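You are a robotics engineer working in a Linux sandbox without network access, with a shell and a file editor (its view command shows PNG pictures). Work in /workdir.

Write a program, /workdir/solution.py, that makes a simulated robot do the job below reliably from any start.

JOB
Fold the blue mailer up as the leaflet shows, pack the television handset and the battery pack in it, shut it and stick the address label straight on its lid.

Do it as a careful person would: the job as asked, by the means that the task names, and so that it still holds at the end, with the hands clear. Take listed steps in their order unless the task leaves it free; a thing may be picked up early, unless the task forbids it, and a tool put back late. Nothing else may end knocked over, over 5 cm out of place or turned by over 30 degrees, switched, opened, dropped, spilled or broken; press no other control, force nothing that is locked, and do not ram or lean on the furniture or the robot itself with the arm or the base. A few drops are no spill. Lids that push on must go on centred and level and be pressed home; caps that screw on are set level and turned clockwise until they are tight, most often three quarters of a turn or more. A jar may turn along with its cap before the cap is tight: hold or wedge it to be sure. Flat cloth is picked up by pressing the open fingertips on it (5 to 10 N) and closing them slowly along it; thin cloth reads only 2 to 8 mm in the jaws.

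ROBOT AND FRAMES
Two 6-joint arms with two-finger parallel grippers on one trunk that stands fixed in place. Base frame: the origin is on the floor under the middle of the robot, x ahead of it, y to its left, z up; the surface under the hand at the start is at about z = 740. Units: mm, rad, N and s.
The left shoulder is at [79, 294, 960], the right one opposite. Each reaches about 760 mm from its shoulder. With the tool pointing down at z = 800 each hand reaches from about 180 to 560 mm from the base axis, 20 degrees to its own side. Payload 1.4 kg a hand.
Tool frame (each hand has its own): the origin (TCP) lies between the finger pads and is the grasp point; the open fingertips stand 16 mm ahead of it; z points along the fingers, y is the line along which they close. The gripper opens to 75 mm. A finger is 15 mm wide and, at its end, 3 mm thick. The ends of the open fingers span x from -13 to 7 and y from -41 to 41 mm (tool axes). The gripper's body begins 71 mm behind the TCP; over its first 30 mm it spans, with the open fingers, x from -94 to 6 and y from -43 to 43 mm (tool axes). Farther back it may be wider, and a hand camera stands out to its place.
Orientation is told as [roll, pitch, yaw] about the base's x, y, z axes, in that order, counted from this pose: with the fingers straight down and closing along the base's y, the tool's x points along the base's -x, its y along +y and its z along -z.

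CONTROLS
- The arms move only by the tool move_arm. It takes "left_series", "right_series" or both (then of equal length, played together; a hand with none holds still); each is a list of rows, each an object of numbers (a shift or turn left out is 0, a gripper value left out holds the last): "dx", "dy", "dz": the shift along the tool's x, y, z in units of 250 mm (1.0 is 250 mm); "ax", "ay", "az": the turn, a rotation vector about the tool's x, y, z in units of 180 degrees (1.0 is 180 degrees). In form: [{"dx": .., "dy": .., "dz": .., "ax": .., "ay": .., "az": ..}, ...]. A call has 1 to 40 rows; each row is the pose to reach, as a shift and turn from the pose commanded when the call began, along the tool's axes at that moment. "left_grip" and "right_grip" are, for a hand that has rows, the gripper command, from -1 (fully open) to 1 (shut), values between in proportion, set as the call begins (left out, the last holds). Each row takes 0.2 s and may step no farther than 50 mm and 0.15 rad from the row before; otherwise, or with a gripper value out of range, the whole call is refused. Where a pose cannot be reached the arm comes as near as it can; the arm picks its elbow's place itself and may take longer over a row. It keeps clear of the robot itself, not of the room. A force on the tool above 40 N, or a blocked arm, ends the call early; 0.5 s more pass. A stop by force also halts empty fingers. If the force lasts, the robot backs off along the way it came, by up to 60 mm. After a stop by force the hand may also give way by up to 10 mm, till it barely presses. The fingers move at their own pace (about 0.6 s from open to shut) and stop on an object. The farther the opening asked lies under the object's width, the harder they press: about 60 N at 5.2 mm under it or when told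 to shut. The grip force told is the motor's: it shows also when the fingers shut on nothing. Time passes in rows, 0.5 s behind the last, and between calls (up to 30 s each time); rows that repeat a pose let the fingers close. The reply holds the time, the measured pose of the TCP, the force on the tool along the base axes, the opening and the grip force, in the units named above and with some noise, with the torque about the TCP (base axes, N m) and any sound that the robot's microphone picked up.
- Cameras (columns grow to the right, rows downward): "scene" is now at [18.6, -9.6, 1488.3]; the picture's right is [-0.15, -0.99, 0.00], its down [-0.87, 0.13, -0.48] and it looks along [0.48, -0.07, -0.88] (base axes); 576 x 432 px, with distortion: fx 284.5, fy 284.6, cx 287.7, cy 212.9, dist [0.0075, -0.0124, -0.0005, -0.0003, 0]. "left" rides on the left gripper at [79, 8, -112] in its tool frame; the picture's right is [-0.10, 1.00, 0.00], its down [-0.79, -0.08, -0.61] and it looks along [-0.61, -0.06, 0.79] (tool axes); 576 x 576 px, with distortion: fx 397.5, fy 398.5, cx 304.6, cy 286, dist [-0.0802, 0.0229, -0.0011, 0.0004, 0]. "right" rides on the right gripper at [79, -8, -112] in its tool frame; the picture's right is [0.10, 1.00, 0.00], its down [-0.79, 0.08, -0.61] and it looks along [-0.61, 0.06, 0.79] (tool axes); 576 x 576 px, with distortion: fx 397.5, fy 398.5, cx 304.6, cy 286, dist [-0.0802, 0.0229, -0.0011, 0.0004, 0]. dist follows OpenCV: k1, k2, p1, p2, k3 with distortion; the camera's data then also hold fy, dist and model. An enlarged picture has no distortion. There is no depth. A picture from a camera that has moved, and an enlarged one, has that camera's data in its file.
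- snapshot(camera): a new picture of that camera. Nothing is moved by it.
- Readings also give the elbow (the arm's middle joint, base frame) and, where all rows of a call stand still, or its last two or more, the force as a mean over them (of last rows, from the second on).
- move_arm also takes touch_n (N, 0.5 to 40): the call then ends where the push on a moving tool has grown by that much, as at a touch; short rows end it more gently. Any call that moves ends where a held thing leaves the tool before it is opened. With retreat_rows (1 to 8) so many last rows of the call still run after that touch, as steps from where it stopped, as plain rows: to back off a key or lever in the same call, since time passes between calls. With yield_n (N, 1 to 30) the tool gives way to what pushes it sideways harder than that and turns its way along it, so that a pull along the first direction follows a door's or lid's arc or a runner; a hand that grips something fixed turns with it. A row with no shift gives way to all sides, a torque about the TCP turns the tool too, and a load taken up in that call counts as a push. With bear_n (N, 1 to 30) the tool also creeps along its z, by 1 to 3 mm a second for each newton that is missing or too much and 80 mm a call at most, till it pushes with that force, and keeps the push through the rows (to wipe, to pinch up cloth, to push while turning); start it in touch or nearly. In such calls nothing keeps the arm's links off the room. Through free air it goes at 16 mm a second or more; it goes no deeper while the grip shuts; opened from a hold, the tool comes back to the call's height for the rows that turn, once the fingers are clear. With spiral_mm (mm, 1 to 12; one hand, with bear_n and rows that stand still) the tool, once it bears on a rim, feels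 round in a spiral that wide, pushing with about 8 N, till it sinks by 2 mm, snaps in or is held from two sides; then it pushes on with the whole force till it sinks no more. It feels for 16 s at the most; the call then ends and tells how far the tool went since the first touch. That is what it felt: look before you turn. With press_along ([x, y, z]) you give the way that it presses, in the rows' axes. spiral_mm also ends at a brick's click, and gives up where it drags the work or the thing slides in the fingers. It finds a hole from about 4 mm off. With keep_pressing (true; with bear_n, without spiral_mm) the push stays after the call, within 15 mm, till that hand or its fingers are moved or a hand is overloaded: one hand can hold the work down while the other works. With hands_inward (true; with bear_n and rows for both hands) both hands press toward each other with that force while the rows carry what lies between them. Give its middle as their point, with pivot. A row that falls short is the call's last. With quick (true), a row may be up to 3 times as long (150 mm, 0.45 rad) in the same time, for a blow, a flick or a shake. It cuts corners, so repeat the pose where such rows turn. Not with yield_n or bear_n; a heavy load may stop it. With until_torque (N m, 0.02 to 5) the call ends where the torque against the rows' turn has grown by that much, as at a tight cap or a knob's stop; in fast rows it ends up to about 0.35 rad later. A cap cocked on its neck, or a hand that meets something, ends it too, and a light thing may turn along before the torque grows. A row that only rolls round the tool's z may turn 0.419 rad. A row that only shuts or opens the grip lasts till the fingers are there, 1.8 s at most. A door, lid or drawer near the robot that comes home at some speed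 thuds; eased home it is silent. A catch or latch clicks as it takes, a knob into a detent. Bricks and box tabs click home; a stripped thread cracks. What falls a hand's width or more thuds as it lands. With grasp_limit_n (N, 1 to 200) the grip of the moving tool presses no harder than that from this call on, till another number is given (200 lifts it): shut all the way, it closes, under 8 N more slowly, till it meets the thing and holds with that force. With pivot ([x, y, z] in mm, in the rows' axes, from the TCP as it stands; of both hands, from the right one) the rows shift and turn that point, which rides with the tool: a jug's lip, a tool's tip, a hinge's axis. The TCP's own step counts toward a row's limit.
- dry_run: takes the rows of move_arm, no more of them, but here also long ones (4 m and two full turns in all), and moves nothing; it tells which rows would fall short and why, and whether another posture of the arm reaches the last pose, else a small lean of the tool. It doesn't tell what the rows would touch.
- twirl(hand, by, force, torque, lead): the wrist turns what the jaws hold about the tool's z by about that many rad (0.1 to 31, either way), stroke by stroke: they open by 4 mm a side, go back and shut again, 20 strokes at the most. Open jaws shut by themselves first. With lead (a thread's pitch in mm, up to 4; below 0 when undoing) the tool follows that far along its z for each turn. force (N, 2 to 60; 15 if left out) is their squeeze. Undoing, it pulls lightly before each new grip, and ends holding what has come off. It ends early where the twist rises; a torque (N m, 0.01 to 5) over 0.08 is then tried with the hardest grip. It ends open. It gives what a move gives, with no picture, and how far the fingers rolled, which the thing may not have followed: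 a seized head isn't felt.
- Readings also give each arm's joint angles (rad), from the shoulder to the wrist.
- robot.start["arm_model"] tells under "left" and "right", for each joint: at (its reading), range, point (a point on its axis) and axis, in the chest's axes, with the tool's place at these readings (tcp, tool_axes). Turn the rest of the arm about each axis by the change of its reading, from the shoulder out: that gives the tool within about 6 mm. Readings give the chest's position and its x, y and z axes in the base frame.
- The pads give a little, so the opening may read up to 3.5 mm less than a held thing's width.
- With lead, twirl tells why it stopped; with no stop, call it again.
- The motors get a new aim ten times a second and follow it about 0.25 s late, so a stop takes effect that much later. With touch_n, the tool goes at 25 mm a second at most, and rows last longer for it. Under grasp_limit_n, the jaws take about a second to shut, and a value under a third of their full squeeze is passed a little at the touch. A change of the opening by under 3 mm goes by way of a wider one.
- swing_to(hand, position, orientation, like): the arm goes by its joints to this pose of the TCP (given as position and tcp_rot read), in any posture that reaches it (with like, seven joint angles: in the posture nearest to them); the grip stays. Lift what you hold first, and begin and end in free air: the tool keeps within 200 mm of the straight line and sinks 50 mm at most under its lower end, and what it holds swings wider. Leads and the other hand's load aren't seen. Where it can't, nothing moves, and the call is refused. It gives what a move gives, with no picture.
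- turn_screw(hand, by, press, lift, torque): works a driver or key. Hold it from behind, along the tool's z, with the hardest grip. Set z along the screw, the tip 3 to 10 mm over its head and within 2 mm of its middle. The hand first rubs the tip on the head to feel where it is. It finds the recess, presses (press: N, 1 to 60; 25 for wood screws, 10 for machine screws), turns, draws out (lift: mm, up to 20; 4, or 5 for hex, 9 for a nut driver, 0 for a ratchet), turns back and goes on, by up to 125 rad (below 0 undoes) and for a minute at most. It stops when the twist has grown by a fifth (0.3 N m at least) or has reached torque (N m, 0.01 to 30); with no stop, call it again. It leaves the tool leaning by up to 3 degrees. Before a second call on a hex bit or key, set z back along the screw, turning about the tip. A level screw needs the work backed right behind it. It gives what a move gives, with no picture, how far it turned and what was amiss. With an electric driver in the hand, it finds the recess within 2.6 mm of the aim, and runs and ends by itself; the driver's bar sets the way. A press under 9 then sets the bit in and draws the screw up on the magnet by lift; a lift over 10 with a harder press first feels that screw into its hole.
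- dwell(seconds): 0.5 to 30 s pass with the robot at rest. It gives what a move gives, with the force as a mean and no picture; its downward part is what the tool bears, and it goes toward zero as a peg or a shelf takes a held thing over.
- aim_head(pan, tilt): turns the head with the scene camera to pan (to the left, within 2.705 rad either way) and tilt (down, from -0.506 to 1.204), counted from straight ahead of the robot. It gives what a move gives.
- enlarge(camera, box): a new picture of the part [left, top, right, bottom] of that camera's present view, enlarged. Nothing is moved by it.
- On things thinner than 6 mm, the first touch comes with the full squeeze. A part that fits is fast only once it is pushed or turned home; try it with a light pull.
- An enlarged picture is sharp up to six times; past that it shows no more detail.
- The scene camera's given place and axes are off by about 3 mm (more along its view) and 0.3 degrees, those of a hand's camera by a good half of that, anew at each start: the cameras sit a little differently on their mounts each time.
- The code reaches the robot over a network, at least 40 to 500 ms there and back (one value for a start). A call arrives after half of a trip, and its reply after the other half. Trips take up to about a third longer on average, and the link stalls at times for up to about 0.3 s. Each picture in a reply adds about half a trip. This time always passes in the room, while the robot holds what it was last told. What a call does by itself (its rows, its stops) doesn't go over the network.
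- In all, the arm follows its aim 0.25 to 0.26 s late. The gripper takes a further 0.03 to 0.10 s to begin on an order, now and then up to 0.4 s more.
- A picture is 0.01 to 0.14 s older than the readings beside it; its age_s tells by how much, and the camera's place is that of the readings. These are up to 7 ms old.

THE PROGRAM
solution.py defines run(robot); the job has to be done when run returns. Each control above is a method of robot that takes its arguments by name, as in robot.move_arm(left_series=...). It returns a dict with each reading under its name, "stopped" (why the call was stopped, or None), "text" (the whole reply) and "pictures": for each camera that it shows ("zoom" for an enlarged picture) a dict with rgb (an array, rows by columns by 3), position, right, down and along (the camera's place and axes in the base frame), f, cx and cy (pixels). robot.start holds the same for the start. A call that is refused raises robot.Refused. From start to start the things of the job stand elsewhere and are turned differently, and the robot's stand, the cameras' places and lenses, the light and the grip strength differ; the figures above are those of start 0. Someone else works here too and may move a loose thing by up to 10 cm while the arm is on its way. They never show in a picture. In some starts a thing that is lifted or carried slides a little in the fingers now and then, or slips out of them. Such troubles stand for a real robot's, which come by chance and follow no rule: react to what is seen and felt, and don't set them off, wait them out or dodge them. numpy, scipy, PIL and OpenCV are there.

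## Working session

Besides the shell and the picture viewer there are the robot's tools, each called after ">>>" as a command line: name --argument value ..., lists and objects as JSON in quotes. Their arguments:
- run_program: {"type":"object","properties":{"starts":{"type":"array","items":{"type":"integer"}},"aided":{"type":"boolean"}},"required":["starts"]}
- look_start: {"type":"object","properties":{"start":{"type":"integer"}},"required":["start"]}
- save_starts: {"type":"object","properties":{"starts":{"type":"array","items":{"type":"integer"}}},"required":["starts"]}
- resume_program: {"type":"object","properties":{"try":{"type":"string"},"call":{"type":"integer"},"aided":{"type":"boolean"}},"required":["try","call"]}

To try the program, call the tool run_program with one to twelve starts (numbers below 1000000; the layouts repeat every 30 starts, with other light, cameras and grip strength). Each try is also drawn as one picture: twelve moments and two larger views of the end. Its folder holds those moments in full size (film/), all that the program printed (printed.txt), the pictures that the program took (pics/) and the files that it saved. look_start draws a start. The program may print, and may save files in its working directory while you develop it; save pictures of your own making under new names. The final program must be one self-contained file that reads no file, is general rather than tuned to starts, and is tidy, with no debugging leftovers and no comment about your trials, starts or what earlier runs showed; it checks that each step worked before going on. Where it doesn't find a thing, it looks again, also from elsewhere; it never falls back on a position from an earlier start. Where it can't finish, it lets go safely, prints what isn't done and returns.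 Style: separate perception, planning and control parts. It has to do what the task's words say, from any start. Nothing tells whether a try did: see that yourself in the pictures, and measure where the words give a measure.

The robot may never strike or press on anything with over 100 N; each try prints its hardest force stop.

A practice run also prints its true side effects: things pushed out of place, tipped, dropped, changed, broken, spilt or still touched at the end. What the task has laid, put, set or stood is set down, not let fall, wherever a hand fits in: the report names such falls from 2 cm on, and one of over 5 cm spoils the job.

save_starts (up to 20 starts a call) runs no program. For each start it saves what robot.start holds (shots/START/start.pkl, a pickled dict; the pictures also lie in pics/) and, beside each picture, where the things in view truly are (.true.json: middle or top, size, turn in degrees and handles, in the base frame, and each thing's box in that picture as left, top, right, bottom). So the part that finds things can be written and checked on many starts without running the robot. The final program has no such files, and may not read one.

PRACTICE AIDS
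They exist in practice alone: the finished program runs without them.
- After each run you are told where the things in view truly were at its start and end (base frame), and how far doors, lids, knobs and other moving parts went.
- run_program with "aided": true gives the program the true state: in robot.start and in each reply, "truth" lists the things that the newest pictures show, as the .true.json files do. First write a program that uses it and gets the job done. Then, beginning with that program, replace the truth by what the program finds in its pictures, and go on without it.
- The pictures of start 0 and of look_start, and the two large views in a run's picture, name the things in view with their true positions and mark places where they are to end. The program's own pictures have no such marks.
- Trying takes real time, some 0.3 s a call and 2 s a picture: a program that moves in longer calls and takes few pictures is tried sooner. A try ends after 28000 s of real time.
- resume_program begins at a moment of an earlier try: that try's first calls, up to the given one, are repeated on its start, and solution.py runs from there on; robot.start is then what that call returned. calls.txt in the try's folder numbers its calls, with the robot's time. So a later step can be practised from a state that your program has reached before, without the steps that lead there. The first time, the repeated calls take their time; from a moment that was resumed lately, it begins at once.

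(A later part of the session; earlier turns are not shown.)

>>> run_program --starts '[90,78,20,21,22,23,24,25,26,27,28,29]'

```text
start 90: the program ran to its end; ended at 1114 s after 501 calls; force stops 0; side effects: none; picture: runs/089_start90/film.png
truly, at the start (base frame, mm): blue mailer middle [384.0, -11.0, 741.0], turned -67.0 degrees; television handset middle [396.0, 305.0, 749.0], turned 27.0 degrees; blue mailer inside top [388.0, -10.0, 743.0], turned -67.0 degrees; battery pack middle [649.0, 237.0, 748.0], turned 107.0 degrees; address label middle [371.0, -361.0, 815.0], turned -59.0 degrees; blue mailer left inner wall middle [307.0, 169.0, 741.0], turned to 0.0 degrees (shut 90.0, open 0.0); blue mailer left wall top middle [320.0, 139.0, 741.0], turned to 0.0 degrees (shut 90.0, open 0.0); blue mailer right front ear middle [354.0, -153.0, 741.0], turned to -0.0 degrees (shut 90.0, open 0.0); blue mailer front wall middle [307.0, -44.0, 741.0], turned to 0.0 degrees (shut 90.0, open 0.0); blue mailer left outer wall middle [334.0, 107.0, 741.0], turned to -0.0 degrees (shut 90.0, open 0.0); blue mailer left back ear middle [414.0, 131.0, 741.0], turned to 0.0 degrees (shut 90.0, open 0.0); blue mailer right outer wall middle [435.0, -130.0, 741.0], turned to -0.0 degrees (shut 90.0, open 0.0); blue mailer right wall top middle [448.0, -161.0, 741.0], turned to 0.0 degrees (shut 90.0, open 0.0); blue mailer left front ear middle [261.0, 65.0, 741.0], turned to -0.0 degrees (shut 90.0, open 0.0); blue mailer left lid wing middle [496.0, 155.0, 741.0], turned to 0.0 degrees (shut 90.0, open 0.0); blue mailer right inner wall middle [461.0, -192.0, 741.0], turned to 0.0 degrees (shut 90.0, open 0.0)
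truly, at the end (base frame, mm): blue mailer middle [393.0, -26.0, 741.0], turned -59.0 degrees; address label middle [400.0, -48.0, 802.0], turned -59.0 degrees; label feeder middle [406.0, -340.0, 777.0], turned -59.0 degrees; blue mailer right front ear middle [414.0, -125.0, 773.0], turned to 89.4 degrees (shut 90.0, open 0.0); blue mailer left wall top middle [345.0, 55.0, 803.0], turned to 83.8 degrees (shut 90.0, open 0.0); blue mailer right wall top middle [442.0, -108.0, 803.0], turned to 83.9 degrees (shut 90.0, open 0.0); blue mailer left outer wall middle [343.0, 58.0, 772.0], turned to 89.6 degrees (shut 90.0, open 0.0); blue mailer front wall middle [344.0, -56.0, 772.0], turned to 83.6 degrees (shut 90.0, open 0.0); blue mailer right outer wall middle [444.0, -111.0, 772.0], turned to 89.6 degrees (shut 90.0, open 0.0); blue mailer left inner wall middle [347.0, 52.0, 773.0], turned to 95.5 degrees (shut 90.0, open 0.0); blue mailer tuck flap middle [349.0, -53.0, 771.0], turned to 88.2 degrees (shut 90.0, open 0.0); blue mailer right lid wing middle [438.0, -99.0, 778.0], turned to 94.0 degrees (shut 90.0, open 0.0); blue mailer right inner wall middle [440.0, -105.0, 773.0], turned to 95.4 degrees (shut 90.0, open 0.0); blue mailer left lid wing middle [350.0, 48.0, 778.0], turned to 91.6 degrees (shut 90.0, open 0.0); blue mailer left front ear middle [316.0, 38.0, 773.0], turned to 89.4 degrees (shut 90.0, open 0.0); blue mailer lid middle [394.0, -26.0, 800.0], turned to 91.3 degrees (shut 90.0, open 0.0)
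truly, parts that move: blue mailer left inner wall turns from 90 (shut) to 0 (open) degrees: 0 at the start, 0 to 110.6 on the way, 95.5 at the end; blue mailer left wall top turns from 90 (shut) to 0 (open) degrees: 0 at the start, 0 to 89.8 on the way, 83.8 at the end; blue mailer right front ear turns from 90 (shut) to 0 (open) degrees: -0 at the start, -7.9 to 149.8 on the way, 89.4 at the end; blue mailer front wall turns from 90 (shut) to 0 (open) degrees: 0 at the start, 0 to 138.7 on the way, 83.6 at the end; blue mailer left outer wall turns from 90 (shut) to 0 (open) degrees: -0 at the start, -0.1 to 91.8 on the way, 89.6 at the end; blue mailer left back ear turns from 90 (shut) to 0 (open) degrees: 0 at the start, -8.9 to 148.5 on the way, 89.5 at the end; blue mailer right outer wall turns from 90 (shut) to 0 (open) degrees: -0 at the start, -0.1 to 92.2 on the way, 89.6 at the end; blue mailer right wall top turns from 90 (shut) to 0 (open) degrees: 0 at the start, 0 to 85.1 on the way, 83.9 at the end
Done; the label is 0 degrees off straight.

start 78: the program ran to its end; ended at 1211 s after 582 calls; force stops 0; side effects: none; picture: runs/089_start78/film.png
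truly, at the start (base frame, mm): blue mailer middle [432.0, -78.0, 741.0], turned 38.0 degrees; television handset middle [426.0, 359.0, 749.0], turned -77.0 degrees; blue mailer inside top [429.0, -75.0, 743.0], turned 38.0 degrees; battery pack middle [645.0, 282.0, 748.0], turned 160.0 degrees; address label middle [480.0, -360.0, 815.0], turned -54.0 degrees; blue mailer tuck flap middle [281.0, 117.0, 741.0], turned to -0.0 degrees (shut 90.0, open 0.0); blue mailer lid middle [329.0, 55.0, 741.0], turned to -0.0 degrees (shut 90.0, open 0.0); blue mailer right lid wing middle [415.0, 122.0, 741.0], turned to 0.0 degrees (shut 90.0, open 0.0); blue mailer left lid wing middle [243.0, -12.0, 741.0], turned to 0.0 degrees (shut 90.0, open 0.0); label feeder middle [513.0, -336.0, 777.0], turned -54.0 degrees; blue mailer back wall middle [380.0, -11.0, 741.0], turned to -0.0 degrees (shut 90.0, open 0.0); blue mailer left inner wall middle [277.0, -198.0, 741.0], turned to 0.0 degrees (shut 90.0, open 0.0); blue mailer right back ear middle [475.0, 61.0, 741.0], turned to 0.0 degrees (shut 90.0, open 0.0); blue mailer left front ear middle [389.0, -216.0, 741.0], turned to -0.0 degrees (shut 90.0, open 0.0); blue mailer left wall top middle [303.0, -178.0, 741.0], turned to 0.0 degrees (shut 90.0, open 0.0); blue mailer left back ear middle [287.0, -85.0, 741.0], turned to 0.0 degrees (shut 90.0, open 0.0)
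truly, at the end (base frame, mm): blue mailer middle [402.0, -22.0, 741.0], turned -55.0 degrees; address label middle [406.0, -47.0, 801.0], turned -55.0 degrees; label feeder middle [513.0, -336.0, 777.0], turned -54.0 degrees; blue mailer left wall top middle [348.0, 56.0, 803.0], turned to 83.7 degrees (shut 90.0, open 0.0); blue mailer right front ear middle [429.0, -119.0, 773.0], turned to 89.6 degrees (shut 90.0, open 0.0); blue mailer left outer wall middle [346.0, 59.0, 772.0], turned to 89.6 degrees (shut 90.0, open 0.0); blue mailer right wall top middle [457.0, -100.0, 803.0], turned to 86.0 degrees (shut 90.0, open 0.0); blue mailer left inner wall middle [350.0, 53.0, 773.0], turned to 95.6 degrees (shut 90.0, open 0.0); blue mailer left lid wing middle [353.0, 50.0, 778.0], turned to 91.2 degrees (shut 90.0, open 0.0); blue mailer front wall middle [355.0, -55.0, 772.0], turned to 83.5 degrees (shut 90.0, open 0.0); blue mailer left front ear middle [320.0, 37.0, 773.0], turned to 89.4 degrees (shut 90.0, open 0.0); blue mailer tuck flap middle [360.0, -51.0, 771.0], turned to 88.1 degrees (shut 90.0, open 0.0); blue mailer right lid wing middle [452.0, -92.0, 778.0], turned to 92.0 degrees (shut 90.0, open 0.0); blue mailer right outer wall middle [459.0, -103.0, 772.0], turned to 89.6 degrees (shut 90.0, open 0.0); blue mailer right inner wall middle [455.0, -97.0, 773.0], turned to 93.3 degrees (shut 90.0, open 0.0); blue mailer lid middle [402.0, -22.0, 800.0], turned to 91.3 degrees (shut 90.0, open 0.0)
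truly, parts that move: blue mailer tuck flap turns from 90 (shut) to 0 (open) degrees: -0 at the start, -0 to 117.4 on the way, 88.1 at the end; blue mailer lid turns from 90 (shut) to 0 (open) degrees: -0 at the start, -63.3 to 91.5 on the way, 91.3 at the end; blue mailer right lid wing turns from 90 (shut) to 0 (open) degrees: 0 at the start, 0 to 164.9 on the way, 92 at the end; blue mailer left lid wing turns from 90 (shut) to 0 (open) degrees: 0 at the start, 0 to 162.3 on the way, 91.2 at the end; blue mailer back wall turns from 90 (shut) to 0 (open) degrees: -0 at the start, -0.1 to 147.2 on the way, 91.2 at the end; blue mailer left inner wall turns from 90 (shut) to 0 (open) degrees: 0 at the start, 0 to 110.1 on the way, 95.6 at the end; blue mailer right back ear turns from 90 (shut) to 0 (open) degrees: 0 at the start, -28.7 to 149 on the way, 89.5 at the end; blue mailer left front ear turns from 90 (shut) to 0 (open) degrees: -0 at the start, -6.9 to 150 on the way, 89.4 at the end
Done; the label is 0 degrees off straight.

start 20: the program ran to its end; ended at 308 s after 177 calls; force stops 0; side effects: order on the floor; order lid is still touched; picture: runs/089_start20/film.png
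truly, at the start (base frame, mm): blue mailer middle [437.0, -30.0, 741.0], turned -105.0 degrees; television handset middle [396.0, 326.0, 749.0], turned -25.0 degrees; blue mailer inside top [441.0, -31.0, 743.0], turned -105.0 degrees; battery pack middle [580.0, 382.0, 748.0], turned 166.0 degrees; address label middle [470.0, -360.0, 815.0], turned -111.0 degrees; blue mailer right front ear middle [326.0, -123.0, 741.0], turned to -0.0 degrees (shut 90.0, open 0.0); blue mailer right outer wall middle [404.0, -155.0, 741.0], turned to -0.0 degrees (shut 90.0, open 0.0); blue mailer right wall top middle [395.0, -188.0, 741.0], turned to 0.0 degrees (shut 90.0, open 0.0); blue mailer left front ear middle [388.0, 106.0, 741.0], turned to -0.0 degrees (shut 90.0, open 0.0); blue mailer front wall middle [356.0, -9.0, 741.0], turned to 0.0 degrees (shut 90.0, open 0.0); blue mailer right inner wall middle [386.0, -220.0, 741.0], turned to 0.0 degrees (shut 90.0, open 0.0); blue mailer left inner wall middle [488.0, 159.0, 741.0], turned to 0.0 degrees (shut 90.0, open 0.0); blue mailer left wall top middle [480.0, 127.0, 741.0], turned to 0.0 degrees (shut 90.0, open 0.0); blue mailer left outer wall middle [471.0, 94.0, 741.0], turned to -0.0 degrees (shut 90.0, open 0.0); blue mailer right back ear middle [487.0, -167.0, 741.0], turned to 0.0 degrees (shut 90.0, open 0.0); blue mailer back wall middle [519.0, -52.0, 741.0], turned to -0.0 degrees (shut 90.0, open 0.0)
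truly, at the end (base frame, mm): blue mailer middle [267.0, 203.0, 47.0], turned -54.0 degrees; television handset middle [346.0, 374.0, 749.0], turned 1.0 degrees; blue mailer inside top [263.0, 200.0, 47.0], turned -54.0 degrees; battery pack middle [580.0, 382.0, 748.0], turned 166.0 degrees; address label middle [470.0, -360.0, 815.0], turned -111.0 degrees; label feeder middle [508.0, -375.0, 777.0], turned -111.0 degrees
truly, parts that move: blue mailer right front ear turns from 90 (shut) to 0 (open) degrees: -0 at the start, -0 to 0.1 on the way, 0.1 at the end; blue mailer right outer wall turns from 90 (shut) to 0 (open) degrees: -0 at the start, -0.6 to 0.1 on the way, -0.3 at the end; blue mailer right wall top turns from 90 (shut) to 0 (open) degrees: 0 at the start, 0 to 0.6 on the way, 0.6 at the end; blue mailer left front ear turns from 90 (shut) to 0 (open) degrees: -0 at the start, -0 to 0.1 on the way, 0.1 at the end; blue mailer front wall turns from 90 (shut) to 0 (open) degrees: 0 at the start, 0 to 0.2 on the way, 0.2 at the end; blue mailer right inner wall turns from 90 (shut) to 0 (open) degrees: 0 at the start, 0 to 0 on the way, -0 at the end; blue mailer left inner wall turns from 90 (shut) to 0 (open) degrees: 0 at the start, 0 to 0 on the way, -0 at the end; blue mailer left wall top turns from 90 (shut) to 0 (open) degrees: 0 at the start, 0 to 0.6 on the way, 0.5 at the end
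Trying to slide the mailer to raise the lid: a hand could not follow its way.
Trying to slide the mailer to raise the lid: a hand could not follow its way.
Trying to slide the mailer to raise the lid: a hand could not follow its way.
Trying to slide the mailer to raise the lid: a hand could not follow its way.
Trying to slide the mailer to raise the lid: a hand could not follow its way.
Giving up, as the attempts to slide the mailer to raise the lid failed. Not done: fold the tray, pack it, shut it, label it.

start 21: the program ran to its end; ended at 52 s after 45 calls; force stops 0; side effects: none; picture: runs/089_start21/film.png
truly, at the start (base frame, mm): blue mailer middle [463.0, -33.0, 741.0], turned -103.0 degrees; television handset middle [629.0, 204.0, 749.0], turned 165.0 degrees; blue mailer inside top [467.0, -34.0, 743.0], turned -103.0 degrees; battery pack middle [552.0, 300.0, 748.0], turned -48.0 degrees; address label middle [488.0, -388.0, 815.0], turned -54.0 degrees; blue mailer right front ear middle [355.0, -130.0, 741.0], turned to -0.0 degrees (shut 90.0, open 0.0); blue mailer right wall top middle [425.0, -192.0, 741.0], turned to 0.0 degrees (shut 90.0, open 0.0); blue mailer right inner wall middle [418.0, -224.0, 741.0], turned to 0.0 degrees (shut 90.0, open 0.0); blue mailer right outer wall middle [433.0, -159.0, 741.0], turned to -0.0 degrees (shut 90.0, open 0.0); blue mailer left front ear middle [409.0, 102.0, 741.0], turned to -0.0 degrees (shut 90.0, open 0.0); blue mailer front wall middle [381.0, -14.0, 741.0], turned to 0.0 degrees (shut 90.0, open 0.0); blue mailer right back ear middle [516.0, -168.0, 741.0], turned to 0.0 degrees (shut 90.0, open 0.0); blue mailer left outer wall middle [492.0, 93.0,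 741.0], turned to -0.0 degrees (shut 90.0, open 0.0); blue mailer left wall top middle [500.0, 125.0, 741.0], turned to 0.0 degrees (shut 90.0, open 0.0); blue mailer left inner wall middle [508.0, 158.0, 741.0], turned to 0.0 degrees (shut 90.0, open 0.0); label feeder middle [521.0, -365.0, 777.0], turned -54.0 degrees
truly, at the end (base frame, mm): blue mailer middle [463.0, -33.0, 741.0], turned -103.0 degrees; television handset middle [314.0, 386.0, 749.0], turned -179.0 degrees; blue mailer inside top [467.0, -34.0, 743.0], turned -103.0 degrees; battery pack middle [552.0, 300.0, 748.0], turned -48.0 degrees; address label middle [488.0, -388.0, 815.0], turned -54.0 degrees; blue mailer left front ear middle [409.0, 102.0, 741.0], turned to -0.0 degrees (shut 90.0, open 0.0); blue mailer left inner wall middle [508.0, 158.0, 741.0], turned to 0.0 degrees (shut 90.0, open 0.0); blue mailer right inner wall middle [418.0, -224.0, 741.0], turned to 0.0 degrees (shut 90.0, open 0.0); blue mailer left wall top middle [500.0, 125.0, 741.0], turned to 0.0 degrees (shut 90.0, open 0.0); blue mailer right wall top middle [425.0, -192.0, 741.0], turned to 0.0 degrees (shut 90.0, open 0.0); label feeder middle [521.0, -365.0, 777.0], turned -54.0 degrees; blue mailer right front ear middle [355.0, -130.0, 741.0], turned to -0.0 degrees (shut 90.0, open 0.0); blue mailer left outer wall middle [492.0, 93.0, 741.0], turned to -0.0 degrees (shut 90.0, open 0.0); blue mailer right outer wall middle [433.0, -159.0, 741.0], turned to -0.0 degrees (shut 90.0, open 0.0); blue mailer right back ear middle [516.0, -168.0, 741.0], turned to 0.0 degrees (shut 90.0, open 0.0); blue mailer front wall middle [381.0, -14.0, 741.0], turned to 0.0 degrees (shut 90.0, open 0.0)
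truly, parts that move: blue mailer right front ear turns from 90 (shut) to 0 (open) degrees: -0 at the start, -0 to -0 on the way, -0 at the end; blue mailer right wall top turns from 90 (shut) to 0 (open) degrees: 0 at the start, 0 to 0 on the way, 0 at the end; blue mailer right inner wall turns from 90 (shut) to 0 (open) degrees: 0 at the start, 0 to 0 on the way, 0 at the end; blue mailer right outer wall turns from 90 (shut) to 0 (open) degrees: -0 at the start, -0 to -0 on the way, -0 at the end; blue mailer left front ear turns from 90 (shut) to 0 (open) degrees: -0 at the start, -0 to -0 on the way, -0 at the end; blue mailer front wall turns from 90 (shut) to 0 (open) degrees: 0 at the start, 0 to 0 on the way, 0 at the end; blue mailer right back ear turns from 90 (shut) to 0 (open) degrees: 0 at the start, 0 to 0 on the way, 0 at the end; blue mailer left outer wall turns from 90 (shut) to 0 (open) degrees: -0 at the start, -0 to -0 on the way, -0 at the end
Trying again: a hand could not follow its way.
Trying again: a hand could not follow its way.
Trying again: a hand could not follow its way.
Trying again: a hand could not follow its way.
Giving up, as a hand could not follow its way. Not done: fold the tray, pack it, shut it, label it.

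start 22: the program ran to its end; ended at 1171 s after 507 calls; force stops 0; side effects: none; picture: runs/089_start22/film.png
truly, at the start (base frame, mm): blue mailer middle [386.0, -138.0, 741.0], turned -61.0 degrees; television handset middle [423.0, 303.0, 749.0], turned 83.0 degrees; blue mailer inside top [390.0, -136.0, 743.0], turned -61.0 degrees; battery pack middle [540.0, 129.0, 748.0], turned 90.0 degrees; address label middle [294.0, -404.0, 815.0], turned -113.0 degrees; blue mailer front wall middle [313.0, -180.0, 741.0], turned to 0.0 degrees (shut 90.0, open 0.0); blue mailer right front ear middle [372.0, -282.0, 741.0], turned to -0.0 degrees (shut 90.0, open 0.0); blue mailer right outer wall middle [450.0, -251.0, 741.0], turned to -0.0 degrees (shut 90.0, open 0.0); blue mailer left inner wall middle [290.0, 32.0, 741.0], turned to 0.0 degrees (shut 90.0, open 0.0); blue mailer right wall top middle [466.0, -280.0, 741.0], turned to 0.0 degrees (shut 90.0, open 0.0); blue mailer left front ear middle [255.0, -76.0, 741.0], turned to -0.0 degrees (shut 90.0, open 0.0); blue mailer left wall top middle [306.0, 4.0, 741.0], turned to 0.0 degrees (shut 90.0, open 0.0); blue mailer back wall middle [460.0, -97.0, 741.0], turned to -0.0 degrees (shut 90.0, open 0.0); blue mailer left outer wall middle [323.0, -26.0, 741.0], turned to -0.0 degrees (shut 90.0, open 0.0); blue mailer right back ear middle [517.0, -201.0, 741.0], turned to 0.0 degrees (shut 90.0, open 0.0); blue mailer right inner wall middle [483.0, -309.0, 741.0], turned to 0.0 degrees (shut 90.0, open 0.0)
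truly, at the end (base frame, mm): blue mailer middle [396.0, -18.0, 741.0], turned -78.0 degrees; address label middle [397.0, -42.0, 802.0], turned -79.0 degrees; label feeder middle [331.0, -419.0, 777.0], turned -113.0 degrees; blue mailer right wall top middle [415.0, -111.0, 803.0], turned to 85.9 degrees (shut 90.0, open 0.0); blue mailer right front ear middle [382.0, -118.0, 773.0], turned to 89.7 degrees (shut 90.0, open 0.0); blue mailer left wall top middle [377.0, 75.0, 803.0], turned to 83.2 degrees (shut 90.0, open 0.0); blue mailer right outer wall middle [416.0, -114.0, 772.0], turned to 89.5 degrees (shut 90.0, open 0.0); blue mailer right inner wall middle [415.0, -107.0, 773.0], turned to 93.4 degrees (shut 90.0, open 0.0); blue mailer right lid wing middle [415.0, -102.0, 778.0], turned to 92.1 degrees (shut 90.0, open 0.0); blue mailer left front ear middle [343.0, 68.0, 773.0], turned to 89.5 degrees (shut 90.0, open 0.0); blue mailer left outer wall middle [376.0, 78.0, 772.0], turned to 89.6 degrees (shut 90.0, open 0.0); blue mailer left inner wall middle [377.0, 72.0, 773.0], turned to 96.1 degrees (shut 90.0, open 0.0); blue mailer left lid wing middle [379.0, 67.0, 778.0], turned to 91.9 degrees (shut 90.0, open 0.0); blue mailer front wall middle [340.0, -30.0, 772.0], turned to 83.2 degrees (shut 90.0, open 0.0); blue mailer tuck flap middle [346.0, -29.0, 771.0], turned to 88.1 degrees (shut 90.0, open 0.0); blue mailer lid middle [396.0, -18.0, 800.0], turned to 91.3 degrees (shut 90.0, open 0.0)
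truly, parts that move: blue mailer front wall turns from 90 (shut) to 0 (open) degrees: 0 at the start, 0 to 139.2 on the way, 83.2 at the end; blue mailer right front ear turns from 90 (shut) to 0 (open) degrees: -0 at the start, -9 to 149.8 on the way, 89.7 at the end; blue mailer right outer wall turns from 90 (shut) to 0 (open) degrees: -0 at the start, -0.1 to 91.7 on the way, 89.5 at the end; blue mailer left inner wall turns from 90 (shut) to 0 (open) degrees: 0 at the start, 0 to 110.6 on the way, 96.1 at the end; blue mailer right wall top turns from 90 (shut) to 0 (open) degrees: 0 at the start, 0 to 90.4 on the way, 85.9 at the end; blue mailer left front ear turns from 90 (shut) to 0 (open) degrees: -0 at the start, -9 to 149.8 on the way, 89.5 at the end; blue mailer left wall top turns from 90 (shut) to 0 (open) degrees: 0 at the start, 0 to 90.1 on the way, 83.2 at the end; blue mailer back wall turns from 90 (shut) to 0 (open) degrees: -0 at the start, -0 to 145.1 on the way, 91.3 at the end
Done; the label is 0 degrees off straight.

start 23: the program ran to its end; ended at 46 s after 48 calls; force stops 0; side effects: none; picture: runs/089_start23/film.png
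truly, at the start (base frame, mm): blue mailer middle [364.0, -86.0, 741.0], turned -68.0 degrees; television handset middle [599.0, 244.0, 749.0], turned 88.0 degrees; blue mailer inside top [368.0, -84.0, 743.0], turned -68.0 degrees; battery pack middle [640.0, 378.0, 748.0], turned 116.0 degrees; address label middle [446.0, -454.0, 815.0], turned -63.0 degrees; blue mailer front wall middle [286.0, -117.0, 741.0], turned to 0.0 degrees (shut 90.0, open 0.0); blue mailer right front ear middle [331.0, -227.0, 741.0], turned to -0.0 degrees (shut 90.0, open 0.0); blue mailer right outer wall middle [412.0, -206.0, 741.0], turned to -0.0 degrees (shut 90.0, open 0.0); blue mailer left front ear middle [243.0, -7.0, 741.0], turned to -0.0 degrees (shut 90.0, open 0.0); blue mailer right wall top middle [425.0, -237.0, 741.0], turned to 0.0 degrees (shut 90.0, open 0.0); blue mailer back wall middle [443.0, -54.0, 741.0], turned to -0.0 degrees (shut 90.0, open 0.0); blue mailer left outer wall middle [316.0, 34.0, 741.0], turned to -0.0 degrees (shut 90.0, open 0.0); blue mailer right back ear middle [485.0, -165.0, 741.0], turned to 0.0 degrees (shut 90.0, open 0.0); blue mailer right inner wall middle [437.0, -268.0, 741.0], turned to 0.0 degrees (shut 90.0, open 0.0); blue mailer left wall top middle [303.0, 65.0, 741.0], turned to 0.0 degrees (shut 90.0, open 0.0); blue mailer left back ear middle [397.0, 55.0, 741.0], turned to 0.0 degrees (shut 90.0, open 0.0)
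truly, at the end (base frame, mm): blue mailer middle [364.0, -86.0, 741.0], turned -68.0 degrees; television handset middle [599.0, 244.0, 749.0], turned 88.0 degrees; blue mailer inside top [368.0, -84.0, 743.0], turned -68.0 degrees; battery pack middle [640.0, 378.0, 748.0], turned 116.0 degrees; address label middle [446.0, -454.0, 815.0], turned -63.0 degrees; blue mailer right front ear middle [331.0, -227.0, 741.0], turned to -0.0 degrees (shut 90.0, open 0.0); blue mailer right inner wall middle [437.0, -268.0, 741.0], turned to 0.0 degrees (shut 90.0, open 0.0); blue mailer right wall top middle [425.0, -237.0, 741.0], turned to 0.0 degrees (shut 90.0, open 0.0); blue mailer right outer wall middle [412.0, -206.0, 741.0], turned to -0.0 degrees (shut 90.0, open 0.0); blue mailer front wall middle [286.0, -117.0, 741.0], turned to 0.0 degrees (shut 90.0, open 0.0); label feeder middle [482.0, -436.0, 777.0], turned -63.0 degrees; blue mailer left inner wall middle [291.0, 96.0, 741.0], turned to 0.0 degrees (shut 90.0, open 0.0); blue mailer left wall top middle [303.0, 65.0, 741.0], turned to 0.0 degrees (shut 90.0, open 0.0); blue mailer right back ear middle [485.0, -165.0, 741.0], turned to 0.0 degrees (shut 90.0, open 0.0); blue mailer left outer wall middle [316.0, 34.0, 741.0], turned to -0.0 degrees (shut 90.0, open 0.0); blue mailer left back ear middle [397.0, 55.0, 741.0], turned to 0.0 degrees (shut 90.0, open 0.0)
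truly, parts that move: blue mailer front wall turns from 90 (shut) to 0 (open) degrees: 0 at the start, 0 to 0 on the way, 0 at the end; blue mailer right front ear turns from 90 (shut) to 0 (open) degrees: -0 at the start, -0 to -0 on the way, -0 at the end; blue mailer right outer wall turns from 90 (shut) to 0 (open) degrees: -0 at the start, -0 to -0 on the way, -0 at the end; blue mailer left front ear turns from 90 (shut) to 0 (open) degrees: -0 at the start, -0 to -0 on the way, -0 at the end; blue mailer right wall top turns from 90 (shut) to 0 (open) degrees: 0 at the start, 0 to 0 on the way, 0 at the end; blue mailer back wall turns from 90 (shut) to 0 (open) degrees: -0 at the start, -0 to -0 on the way, -0 at the end; blue mailer left outer wall turns from 90 (shut) to 0 (open) degrees: -0 at the start, -0 to -0 on the way, -0 at the end; blue mailer right back ear turns from 90 (shut) to 0 (open) degrees: 0 at the start, 0 to 0 on the way, 0 at the end
Trying again: the television handset is out of reach.
Trying again: the television handset is out of reach.
Trying again: the television handset is out of reach.
Trying again: the television handset is out of reach.
Giving up, as the television handset is out of reach. Not done: fold the tray, pack it, shut it, label it.

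start 24: the program ran to its end; ended at 268 s after 172 calls; force stops 0; side effects: order on the floor; order lid is still touched; picture: runs/089_start24/film.png
truly, at the start (base frame, mm): blue mailer middle [487.0, -156.0, 741.0], turned -48.0 degrees; television handset middle [438.0, 250.0, 749.0], turned -89.0 degrees; blue mailer inside top [490.0, -154.0, 743.0], turned -48.0 degrees; battery pack middle [574.0, 205.0, 748.0], turned -83.0 degrees; address label middle [424.0, -371.0, 815.0], turned -115.0 degrees; blue mailer left front ear middle [346.0, -125.0, 741.0], turned to -0.0 degrees (shut 90.0, open 0.0); blue mailer left inner wall middle [355.0, -11.0, 741.0], turned to 0.0 degrees (shut 90.0, open 0.0); blue mailer left outer wall middle [400.0, -61.0, 741.0], turned to -0.0 degrees (shut 90.0, open 0.0); blue mailer left wall top middle [377.0, -36.0, 741.0], turned to 0.0 degrees (shut 90.0, open 0.0); blue mailer front wall middle [425.0, -213.0, 741.0], turned to 0.0 degrees (shut 90.0, open 0.0); blue mailer left back ear middle [469.0, -13.0, 741.0], turned to 0.0 degrees (shut 90.0, open 0.0); blue mailer back wall middle [550.0, -100.0, 741.0], turned to -0.0 degrees (shut 90.0, open 0.0); blue mailer right front ear middle [505.0, -300.0, 741.0], turned to -0.0 degrees (shut 90.0, open 0.0); blue mailer left lid wing middle [537.0, 37.0, 741.0], turned to 0.0 degrees (shut 90.0, open 0.0); label feeder middle [461.0, -388.0, 777.0], turned -115.0 degrees; blue mailer right outer wall middle [574.0, -252.0, 741.0], turned to -0.0 degrees (shut 90.0, open 0.0)
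truly, at the end (base frame, mm): blue mailer middle [312.0, 108.0, 41.0], turned -71.0 degrees; television handset middle [337.0, 371.0, 749.0], turned 0.0 degrees; blue mailer inside top [308.0, 107.0, 41.0], turned -71.0 degrees; battery pack middle [476.0, 370.0, 748.0], turned -180.0 degrees; address label middle [424.0, -371.0, 815.0], turned -115.0 degrees; label feeder middle [461.0, -388.0, 777.0], turned -115.0 degrees
truly, parts that move: blue mailer left front ear turns from 90 (shut) to 0 (open) degrees: -0 at the start, -0 to 0.2 on the way, 0.2 at the end; blue mailer left inner wall turns from 90 (shut) to 0 (open) degrees: 0 at the start, 0 to 0 on the way, -0 at the end; blue mailer left outer wall turns from 90 (shut) to 0 (open) degrees: -0 at the start, -0.4 to 0.3 on the way, -0.4 at the end; blue mailer left wall top turns from 90 (shut) to 0 (open) degrees: 0 at the start, 0 to 1 on the way, 0.6 at the end; blue mailer front wall turns from 90 (shut) to 0 (open) degrees: 0 at the start, -8.9 to 0 on the way, -1.2 at the end; blue mailer left back ear turns from 90 (shut) to 0 (open) degrees: 0 at the start, 0 to 1.3 on the way, 1.3 at the end; blue mailer back wall turns from 90 (shut) to 0 (open) degrees: -0 at the start, -22 to -0 on the way, -7.7 at the end; blue mailer right front ear turns from 90 (shut) to 0 (open) degrees: -0 at the start, -8.6 to -0 on the way, -1.2 at the end
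Trying to raise the right wall: a hand could not follow its way.
Trying to lock the right wall: a hand could not follow its way.
Trying to lock the right wall: a hand could not follow its way.
Trying to lock the right wall: a hand could not follow its way.
Trying to lock the right wall: the right hand does not reach [   7. -153.  830.].
Trying to lock the right wall: the right hand does not reach [   7. -153.  830.].
Giving up, as the attempts to lock the right wall failed. Not done: fold the tray, pack it, shut it, label it.

start 25: the program ran to its end; ended at 1172 s after 508 calls; force stops 0; side effects: none; picture: runs/089_start25/film.png
truly, at the start (base frame, mm): blue mailer middle [361.0, -216.0, 741.0], turned -117.0 degrees; television handset middle [395.0, 247.0, 749.0], turned 161.0 degrees; blue mailer inside top [364.0, -218.0, 743.0], turned -117.0 degrees; battery pack middle [391.0, 93.0, 748.0], turned -105.0 degrees; address label middle [403.0, -514.0, 815.0], turned -73.0 degrees; blue mailer right front ear middle [233.0, -284.0, 741.0], turned to -0.0 degrees (shut 90.0, open 0.0); blue mailer right outer wall middle [303.0, -331.0, 741.0], turned to -0.0 degrees (shut 90.0, open 0.0); blue mailer front wall middle [286.0, -178.0, 741.0], turned to 0.0 degrees (shut 90.0, open 0.0); blue mailer right wall top middle [288.0, -361.0, 741.0], turned to 0.0 degrees (shut 90.0, open 0.0); blue mailer right inner wall middle [273.0, -391.0, 741.0], turned to 0.0 degrees (shut 90.0, open 0.0); blue mailer right back ear middle [382.0, -359.0, 741.0], turned to 0.0 degrees (shut 90.0, open 0.0); blue mailer left front ear middle [340.0, -72.0, 741.0], turned to -0.0 degrees (shut 90.0, open 0.0); blue mailer back wall middle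 [437.0, -254.0, 741.0], turned to -0.0 degrees (shut 90.0, open 0.0); blue mailer left inner wall middle [449.0, -41.0, 741.0], turned to 0.0 degrees (shut 90.0, open 0.0); blue mailer left wall top middle [434.0, -70.0, 741.0], turned to 0.0 degrees (shut 90.0, open 0.0); blue mailer left outer wall middle [419.0, -101.0, 741.0], turned to -0.0 degrees (shut 90.0, open 0.0)
truly, at the end (base frame, mm): blue mailer middle [398.0, -30.0, 741.0], turned -66.0 degrees; address label middle [406.0, -53.0, 802.0], turned -67.0 degrees; blue mailer left wall top middle [360.0, 57.0, 803.0], turned to 85.9 degrees (shut 90.0, open 0.0); blue mailer right front ear middle [406.0, -130.0, 773.0], turned to 89.4 degrees (shut 90.0, open 0.0); label feeder middle [442.0, -503.0, 777.0], turned -73.0 degrees; blue mailer right wall top middle [437.0, -117.0, 803.0], turned to 85.5 degrees (shut 90.0, open 0.0); blue mailer left outer wall middle [358.0, 60.0, 772.0], turned to 89.6 degrees (shut 90.0, open 0.0); blue mailer left front ear middle [329.0, 44.0, 773.0], turned to 89.4 degrees (shut 90.0, open 0.0); blue mailer left inner wall middle [361.0, 54.0, 773.0], turned to 93.4 degrees (shut 90.0, open 0.0); blue mailer left lid wing middle [364.0, 50.0, 778.0], turned to 90.8 degrees (shut 90.0, open 0.0); blue mailer right outer wall middle [438.0, -120.0, 772.0], turned to 89.6 degrees (shut 90.0, open 0.0); blue mailer right lid wing middle [434.0, -108.0, 778.0], turned to 92.5 degrees (shut 90.0, open 0.0); blue mailer right inner wall middle [435.0, -113.0, 773.0], turned to 93.8 degrees (shut 90.0, open 0.0); blue mailer front wall middle [346.0, -53.0, 772.0], turned to 83.8 degrees (shut 90.0, open 0.0); blue mailer tuck flap middle [351.0, -50.0, 771.0], turned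 to 88.2 degrees (shut 90.0, open 0.0); blue mailer lid middle [399.0, -30.0, 800.0], turned to 91.3 degrees (shut 90.0, open 0.0)
truly, parts that move: blue mailer right front ear turns from 90 (shut) to 0 (open) degrees: -0 at the start, -10.1 to 149.6 on the way, 89.4 at the end; blue mailer right outer wall turns from 90 (shut) to 0 (open) degrees: -0 at the start, -0.1 to 90.8 on the way, 89.6 at the end; blue mailer front wall turns from 90 (shut) to 0 (open) degrees: 0 at the start, 0 to 139.8 on the way, 83.8 at the end; blue mailer right wall top turns from 90 (shut) to 0 (open) degrees: 0 at the start, 0 to 91.3 on the way, 85.5 at the end; blue mailer right inner wall turns from 90 (shut) to 0 (open) degrees: 0 at the start, 0 to 109.8 on the way, 93.8 at the end; blue mailer right back ear turns from 90 (shut) to 0 (open) degrees: 0 at the start, -24.5 to 149 on the way, 89.5 at the end; blue mailer left front ear turns from 90 (shut) to 0 (open) degrees: -0 at the start, -10.1 to 149.5 on the way, 89.4 at the end; blue mailer back wall turns from 90 (shut) to 0 (open) degrees: -0 at the start, -0 to 145.2 on the way, 91 at the end
Done; the label is 1 degrees off straight.

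start 26: the program ran to its end; ended at 1266 s after 512 calls; force stops 0; side effects: none; picture: runs/089_start26/film.png
truly, at the start (base frame, mm): blue mailer middle [419.0, -97.0, 741.0], turned 38.0 degrees; television handset middle [402.0, 470.0, 749.0], turned 20.0 degrees; blue mailer inside top [417.0, -94.0, 743.0], turned 38.0 degrees; battery pack middle [445.0, 359.0, 748.0], turned 8.0 degrees; address label middle [478.0, -309.0, 815.0], turned -88.0 degrees; blue mailer left back ear middle [275.0, -104.0, 741.0], turned to 0.0 degrees (shut 90.0, open 0.0); blue mailer left outer wall middle [317.0, -176.0, 741.0], turned to -0.0 degrees (shut 90.0, open 0.0); blue mailer back wall middle [367.0, -30.0, 741.0], turned to -0.0 degrees (shut 90.0, open 0.0); blue mailer left wall top middle [291.0, -197.0, 741.0], turned to 0.0 degrees (shut 90.0, open 0.0); blue mailer left lid wing middle [230.0, -31.0, 741.0], turned to 0.0 degrees (shut 90.0, open 0.0); blue mailer left inner wall middle [264.0, -217.0, 741.0], turned to 0.0 degrees (shut 90.0, open 0.0); blue mailer lid middle [317.0, 35.0, 741.0], turned to -0.0 degrees (shut 90.0, open 0.0); blue mailer left front ear middle [377.0, -235.0, 741.0], turned to -0.0 degrees (shut 90.0, open 0.0); blue mailer front wall middle [471.0, -164.0, 741.0], turned to 0.0 degrees (shut 90.0, open 0.0); blue mailer right back ear middle [462.0, 41.0, 741.0], turned to 0.0 degrees (shut 90.0, open 0.0); blue mailer tuck flap middle [268.0, 98.0, 741.0], turned to -0.0 degrees (shut 90.0, open 0.0)
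truly, at the end (base frame, mm): blue mailer middle [401.0, 5.0, 741.0], turned -92.0 degrees; address label middle [400.0, -17.0, 802.0], turned -92.0 degrees; blue mailer left wall top middle [405.0, 100.0, 803.0], turned to 86.7 degrees (shut 90.0, open 0.0); blue mailer right wall top middle [397.0, -90.0, 803.0], turned to 85.8 degrees (shut 90.0, open 0.0); blue mailer left front ear middle [371.0, 102.0, 773.0], turned to 89.4 degrees (shut 90.0, open 0.0); blue mailer right front ear middle [364.0, -89.0, 773.0], turned to 89.4 degrees (shut 90.0, open 0.0); label feeder middle [519.0, -307.0, 777.0], turned -88.0 degrees; blue mailer left outer wall middle [405.0, 104.0, 772.0], turned to 89.6 degrees (shut 90.0, open 0.0); blue mailer right outer wall middle [397.0, -93.0, 772.0], turned to 89.6 degrees (shut 90.0, open 0.0); blue mailer left inner wall middle [405.0, 96.0, 773.0], turned to 92.6 degrees (shut 90.0, open 0.0); blue mailer left lid wing middle [405.0, 91.0, 778.0], turned to 92.1 degrees (shut 90.0, open 0.0); blue mailer right inner wall middle [397.0, -86.0, 773.0], turned to 93.5 degrees (shut 90.0, open 0.0); blue mailer right lid wing middle [398.0, -81.0, 778.0], turned to 93.4 degrees (shut 90.0, open 0.0); blue mailer front wall middle [344.0, 7.0, 772.0], turned to 83.7 degrees (shut 90.0, open 0.0); blue mailer tuck flap middle [349.0, 7.0, 771.0], turned to 88.2 degrees (shut 90.0, open 0.0); blue mailer lid middle [401.0, 5.0, 800.0], turned to 91.3 degrees (shut 90.0, open 0.0)
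truly, parts that move: blue mailer left back ear turns from 90 (shut) to 0 (open) degrees: 0 at the start, -17.3 to 148.7 on the way, 89.5 at the end; blue mailer left outer wall turns from 90 (shut) to 0 (open) degrees: -0 at the start, -0.1 to 91.7 on the way, 89.6 at the end; blue mailer back wall turns from 90 (shut) to 0 (open) degrees: -0 at the start, -0.1 to 148.8 on the way, 91.3 at the end; blue mailer left wall top turns from 90 (shut) to 0 (open) degrees: 0 at the start, -0.1 to 90 on the way, 86.7 at the end; blue mailer left lid wing turns from 90 (shut) to 0 (open) degrees: 0 at the start, 0 to 162.8 on the way, 92.1 at the end; blue mailer left inner wall turns from 90 (shut) to 0 (open) degrees: 0 at the start, 0 to 110.6 on the way, 92.6 at the end; blue mailer lid turns from 90 (shut) to 0 (open) degrees: -0 at the start, -66.5 to 91.5 on the way, 91.3 at the end; blue mailer left front ear turns from 90 (shut) to 0 (open) degrees: -0 at the start, -8.2 to 150.3 on the way, 89.4 at the end
Done; the label is 0 degrees off straight.

start 27: the program ran to its end; ended at 1211 s after 523 calls; force stops 0; side effects: none; picture: runs/089_start27/film.png
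truly, at the start (base frame, mm): blue mailer middle [288.0, -104.0, 741.0], turned -123.0 degrees; television handset middle [390.0, 313.0, 749.0], turned 41.0 degrees; blue mailer inside top [292.0, -106.0, 743.0], turned -123.0 degrees; battery pack middle [542.0, 201.0, 748.0], turned -65.0 degrees; address label middle [355.0, -467.0, 815.0], turned -79.0 degrees; blue mailer right back ear middle [293.0, -248.0, 741.0], turned to 0.0 degrees (shut 90.0, open 0.0); blue mailer right lid wing middle [369.0, -287.0, 741.0], turned to 0.0 degrees (shut 90.0, open 0.0); blue mailer back wall middle [359.0, -150.0, 741.0], turned to -0.0 degrees (shut 90.0, open 0.0); blue mailer lid middle [428.0, -195.0, 741.0], turned to -0.0 degrees (shut 90.0, open 0.0); blue mailer right outer wall middle [218.0, -212.0, 741.0], turned to -0.0 degrees (shut 90.0, open 0.0); blue mailer right wall top middle [199.0, -240.0, 741.0], turned to 0.0 degrees (shut 90.0, open 0.0); blue mailer right inner wall middle [181.0, -268.0, 741.0], turned to 0.0 degrees (shut 90.0, open 0.0); blue mailer tuck flap middle [495.0, -238.0, 741.0], turned to -0.0 degrees (shut 90.0, open 0.0); blue mailer front wall middle [218.0, -57.0, 741.0], turned to 0.0 degrees (shut 90.0, open 0.0); blue mailer left back ear middle [423.0, -50.0, 741.0], turned to 0.0 degrees (shut 90.0, open 0.0); blue mailer left lid wing middle [489.0, -104.0, 741.0], turned to 0.0 degrees (shut 90.0, open 0.0)
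truly, at the end (base frame, mm): blue mailer middle [397.0, -5.0, 741.0], turned -77.0 degrees; address label middle [399.0, -29.0, 802.0], turned -77.0 degrees; label feeder middle [394.0, -459.0, 777.0], turned -79.0 degrees; blue mailer right wall top middle [418.0, -97.0, 803.0], turned to 88.6 degrees (shut 90.0, open 0.0); blue mailer right front ear middle [386.0, -105.0, 773.0], turned to 89.4 degrees (shut 90.0, open 0.0); blue mailer left wall top middle [375.0, 88.0, 803.0], turned to 87.8 degrees (shut 90.0, open 0.0); blue mailer right outer wall middle [419.0, -101.0, 772.0], turned to 89.5 degrees (shut 90.0, open 0.0); blue mailer right inner wall middle [418.0, -94.0, 773.0], turned to 90.8 degrees (shut 90.0, open 0.0); blue mailer right lid wing middle [417.0, -87.0, 778.0], turned to 96.7 degrees (shut 90.0, open 0.0); blue mailer left front ear middle [343.0, 80.0, 773.0], turned to 89.4 degrees (shut 90.0, open 0.0); blue mailer left outer wall middle [374.0, 91.0, 772.0], turned to 89.5 degrees (shut 90.0, open 0.0); blue mailer left inner wall middle [376.0, 84.0, 773.0], turned to 91.5 degrees (shut 90.0, open 0.0); blue mailer left lid wing middle [378.0, 80.0, 778.0], turned to 90.1 degrees (shut 90.0, open 0.0); blue mailer front wall middle [341.0, -18.0, 772.0], turned to 83.9 degrees (shut 90.0, open 0.0); blue mailer tuck flap middle [347.0, -16.0, 771.0], turned to 88.2 degrees (shut 90.0, open 0.0); blue mailer lid middle [397.0, -5.0, 800.0], turned to 91.3 degrees (shut 90.0, open 0.0)
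truly, parts that move: blue mailer right back ear turns from 90 (shut) to 0 (open) degrees: 0 at the start, -20.6 to 149.1 on the way, 89.5 at the end; blue mailer right lid wing turns from 90 (shut) to 0 (open) degrees: 0 at the start, 0 to 166.6 on the way, 96.7 at the end; blue mailer back wall turns from 90 (shut) to 0 (open) degrees: -0 at the start, -0 to 143.8 on the way, 91 at the end; blue mailer lid turns from 90 (shut) to 0 (open) degrees: -0 at the start, -58.6 to 91.6 on the way, 91.3 at the end; blue mailer right outer wall turns from 90 (shut) to 0 (open) degrees: -0 at the start, -0.4 to 91.2 on the way, 89.5 at the end; blue mailer right wall top turns from 90 (shut) to 0 (open) degrees: 0 at the start, 0 to 89.8 on the way, 88.6 at the end; blue mailer right inner wall turns from 90 (shut) to 0 (open) degrees: 0 at the start, 0 to 109.1 on the way, 90.8 at the end; blue mailer tuck flap turns from 90 (shut) to 0 (open) degrees: -0 at the start, -0 to 111.5 on the way, 88.2 at the end
Done; the label is 0 degrees off straight.

start 28: the program ran to its end; ended at 373 s after 208 calls; force stops 1, the hardest at 40 N; side effects: none; picture: runs/089_start28/film.png
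truly, at the start (base frame, mm): blue mailer middle [532.0, 46.0, 741.0], turned 147.0 degrees; television handset middle [343.0, 332.0, 749.0], turned 105.0 degrees; blue mailer inside top [530.0, 43.0, 743.0], turned 147.0 degrees; battery pack middle [498.0, 260.0, 748.0], turned -114.0 degrees; address label middle [497.0, -348.0, 815.0], turned -76.0 degrees; blue mailer right lid wing middle [349.0, -36.0, 741.0], turned to 0.0 degrees (shut 90.0, open 0.0); blue mailer right inner wall middle [367.0, 152.0, 741.0], turned to 0.0 degrees (shut 90.0, open 0.0); blue mailer tuck flap middle [399.0, -162.0, 741.0], turned to -0.0 degrees (shut 90.0, open 0.0); blue mailer right wall top middle [395.0, 134.0, 741.0], turned to 0.0 degrees (shut 90.0, open 0.0); blue mailer lid middle [442.0, -95.0, 741.0], turned to -0.0 degrees (shut 90.0, open 0.0); blue mailer right outer wall middle [423.0, 116.0, 741.0], turned to -0.0 degrees (shut 90.0, open 0.0); blue mailer right front ear middle [477.0, 180.0, 741.0], turned to -0.0 degrees (shut 90.0, open 0.0); blue mailer right back ear middle [387.0, 40.0, 741.0], turned to 0.0 degrees (shut 90.0, open 0.0); blue mailer back wall middle [486.0, -25.0, 741.0], turned to -0.0 degrees (shut 90.0, open 0.0); blue mailer left lid wing middle [534.0, -154.0, 741.0], turned to 0.0 degrees (shut 90.0, open 0.0); blue mailer left back ear middle [587.0, -88.0, 741.0], turned to 0.0 degrees (shut 90.0, open 0.0)
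truly, at the end (base frame, mm): blue mailer middle [218.0, 80.0, 137.0], turned -115.0 degrees; television handset middle [331.0, 382.0, 749.0], turned -179.0 degrees; blue mailer inside top [216.0, 81.0, 141.0], turned -115.0 degrees; battery pack middle [463.0, 389.0, 748.0], turned -89.0 degrees; address label middle [497.0, -348.0, 815.0], turned -76.0 degrees; label feeder middle [536.0, -338.0, 777.0], turned -76.0 degrees
truly, parts that move: blue mailer right lid wing turns from 90 (shut) to 0 (open) degrees: 0 at the start, -9.7 to 53.4 on the way, -0.3 at the end; blue mailer right inner wall turns from 90 (shut) to 0 (open) degrees: 0 at the start, 0 to 0 on the way, 0 at the end; blue mailer tuck flap turns from 90 (shut) to 0 (open) degrees: -0 at the start, -0 to 0.4 on the way, 0.3 at the end; blue mailer right wall top turns from 90 (shut) to 0 (open) degrees: 0 at the start, 0 to 0.8 on the way, 0.8 at the end; blue mailer lid turns from 90 (shut) to 0 (open) degrees: -0 at the start, -6.3 to 0.8 on the way, 0.8 at the end; blue mailer right outer wall turns from 90 (shut) to 0 (open) degrees: -0 at the start, -0.1 to 0.2 on the way, 0.2 at the end; blue mailer right front ear turns from 90 (shut) to 0 (open) degrees: -0 at the start, -0 to 0.7 on the way, 0.6 at the end; blue mailer right back ear turns from 90 (shut) to 0 (open) degrees: 0 at the start, 0 to 1.4 on the way, 1 at the end
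Trying again: stopped in row 3 (left hand): the force on the tool passed its limit at 40 N (the readings are from after the stop); the commanded pose is now the measured one.
Trying again: the mailer is not in view.
Trying again: the mailer is not in view.
Trying again: the mailer is not in view.
Trying again: the mailer is not in view.
Giving up, as the mailer is not in view. Not done: fold the tray, pack it, shut it, label it.

start 29: the program ran to its end; ended at 1207 s after 557 calls; force stops 0; side effects: none; picture: runs/089_start29/film.png
truly, at the start (base frame, mm): blue mailer middle [373.0, -155.0, 741.0], turned 141.0 degrees; television handset middle [249.0, 167.0, 749.0], turned -163.0 degrees; blue mailer inside top [371.0, -158.0, 743.0], turned 141.0 degrees; battery pack middle [378.0, 174.0, 748.0], turned -3.0 degrees; address label middle [335.0, -510.0, 815.0], turned -73.0 degrees; blue mailer back wall middle [320.0, -220.0, 741.0], turned to -0.0 degrees (shut 90.0, open 0.0); blue mailer right front ear middle [335.0, -16.0, 741.0], turned to -0.0 degrees (shut 90.0, open 0.0); blue mailer lid middle [267.0, -284.0, 741.0], turned to -0.0 degrees (shut 90.0, open 0.0); blue mailer right inner wall middle [222.0, -30.0, 741.0], turned to 0.0 degrees (shut 90.0, open 0.0); blue mailer right wall top middle [248.0, -52.0, 741.0], turned to 0.0 degrees (shut 90.0, open 0.0); blue mailer right outer wall middle [274.0, -73.0, 741.0], turned to -0.0 degrees (shut 90.0, open 0.0); blue mailer left back ear middle [412.0, -295.0, 741.0], turned to 0.0 degrees (shut 90.0, open 0.0); blue mailer left lid wing middle [351.0, -354.0, 741.0], turned to 0.0 degrees (shut 90.0, open 0.0); blue mailer right back ear middle [229.0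, -144.0, 741.0], turned to 0.0 degrees (shut 90.0, open 0.0); blue mailer right lid wing middle [182.0, -215.0, 741.0], turned to 0.0 degrees (shut 90.0, open 0.0); blue mailer tuck flap middle [217.0, -346.0, 741.0], turned to -0.0 degrees (shut 90.0, open 0.0)
truly, at the end (base frame, mm): blue mailer middle [399.0, -31.0, 741.0], turned -65.0 degrees; address label middle [404.0, -49.0, 802.0], turned -64.0 degrees; label feeder middle [374.0, -498.0, 777.0], turned -73.0 degrees; blue mailer right front ear middle [409.0, -131.0, 773.0], turned to 89.4 degrees (shut 90.0, open 0.0); blue mailer right wall top middle [440.0, -117.0, 803.0], turned to 84.6 degrees (shut 90.0, open 0.0); blue mailer left wall top middle [358.0, 55.0, 803.0], turned to 86.2 degrees (shut 90.0, open 0.0); blue mailer right outer wall middle [441.0, -120.0, 772.0], turned to 89.6 degrees (shut 90.0, open 0.0); blue mailer left outer wall middle [357.0, 58.0, 772.0], turned to 89.6 degrees (shut 90.0, open 0.0); blue mailer right lid wing middle [436.0, -108.0, 778.0], turned to 92.2 degrees (shut 90.0, open 0.0); blue mailer right inner wall middle [438.0, -113.0, 773.0], turned to 94.7 degrees (shut 90.0, open 0.0); blue mailer left inner wall middle [360.0, 52.0, 773.0], turned to 93.1 degrees (shut 90.0, open 0.0); blue mailer left front ear middle [328.0, 41.0, 773.0], turned to 89.4 degrees (shut 90.0, open 0.0); blue mailer left lid wing middle [363.0, 48.0, 778.0], turned to 92.0 degrees (shut 90.0, open 0.0); blue mailer front wall middle [347.0, -55.0, 772.0], turned to 83.8 degrees (shut 90.0, open 0.0); blue mailer tuck flap middle [352.0, -53.0, 771.0], turned to 88.2 degrees (shut 90.0, open 0.0); blue mailer lid middle [399.0, -30.0, 800.0], turned to 91.3 degrees (shut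 90.0, open 0.0)
truly, parts that move: blue mailer back wall turns from 90 (shut) to 0 (open) degrees: -0 at the start, -0.1 to 145.5 on the way, 91.2 at the end; blue mailer right front ear turns from 90 (shut) to 0 (open) degrees: -0 at the start, -10.3 to 150 on the way, 89.4 at the end; blue mailer lid turns from 90 (shut) to 0 (open) degrees: -0 at the start, -59.7 to 91.3 on the way, 91.3 at the end; blue mailer right inner wall turns from 90 (shut) to 0 (open) degrees: 0 at the start, 0 to 110.4 on the way, 94.7 at the end; blue mailer right wall top turns from 90 (shut) to 0 (open) degrees: 0 at the start, 0 to 89 on the way, 84.6 at the end; blue mailer right outer wall turns from 90 (shut) to 0 (open) degrees: -0 at the start, -0.1 to 91.2 on the way, 89.6 at the end; blue mailer left back ear turns from 90 (shut) to 0 (open) degrees: 0 at the start, -11.7 to 148.9 on the way, 89.5 at the end; blue mailer left lid wing turns from 90 (shut) to 0 (open) degrees: 0 at the start, 0 to 166.7 on the way, 92 at the end
Done; the label is 0 degrees off straight.
```

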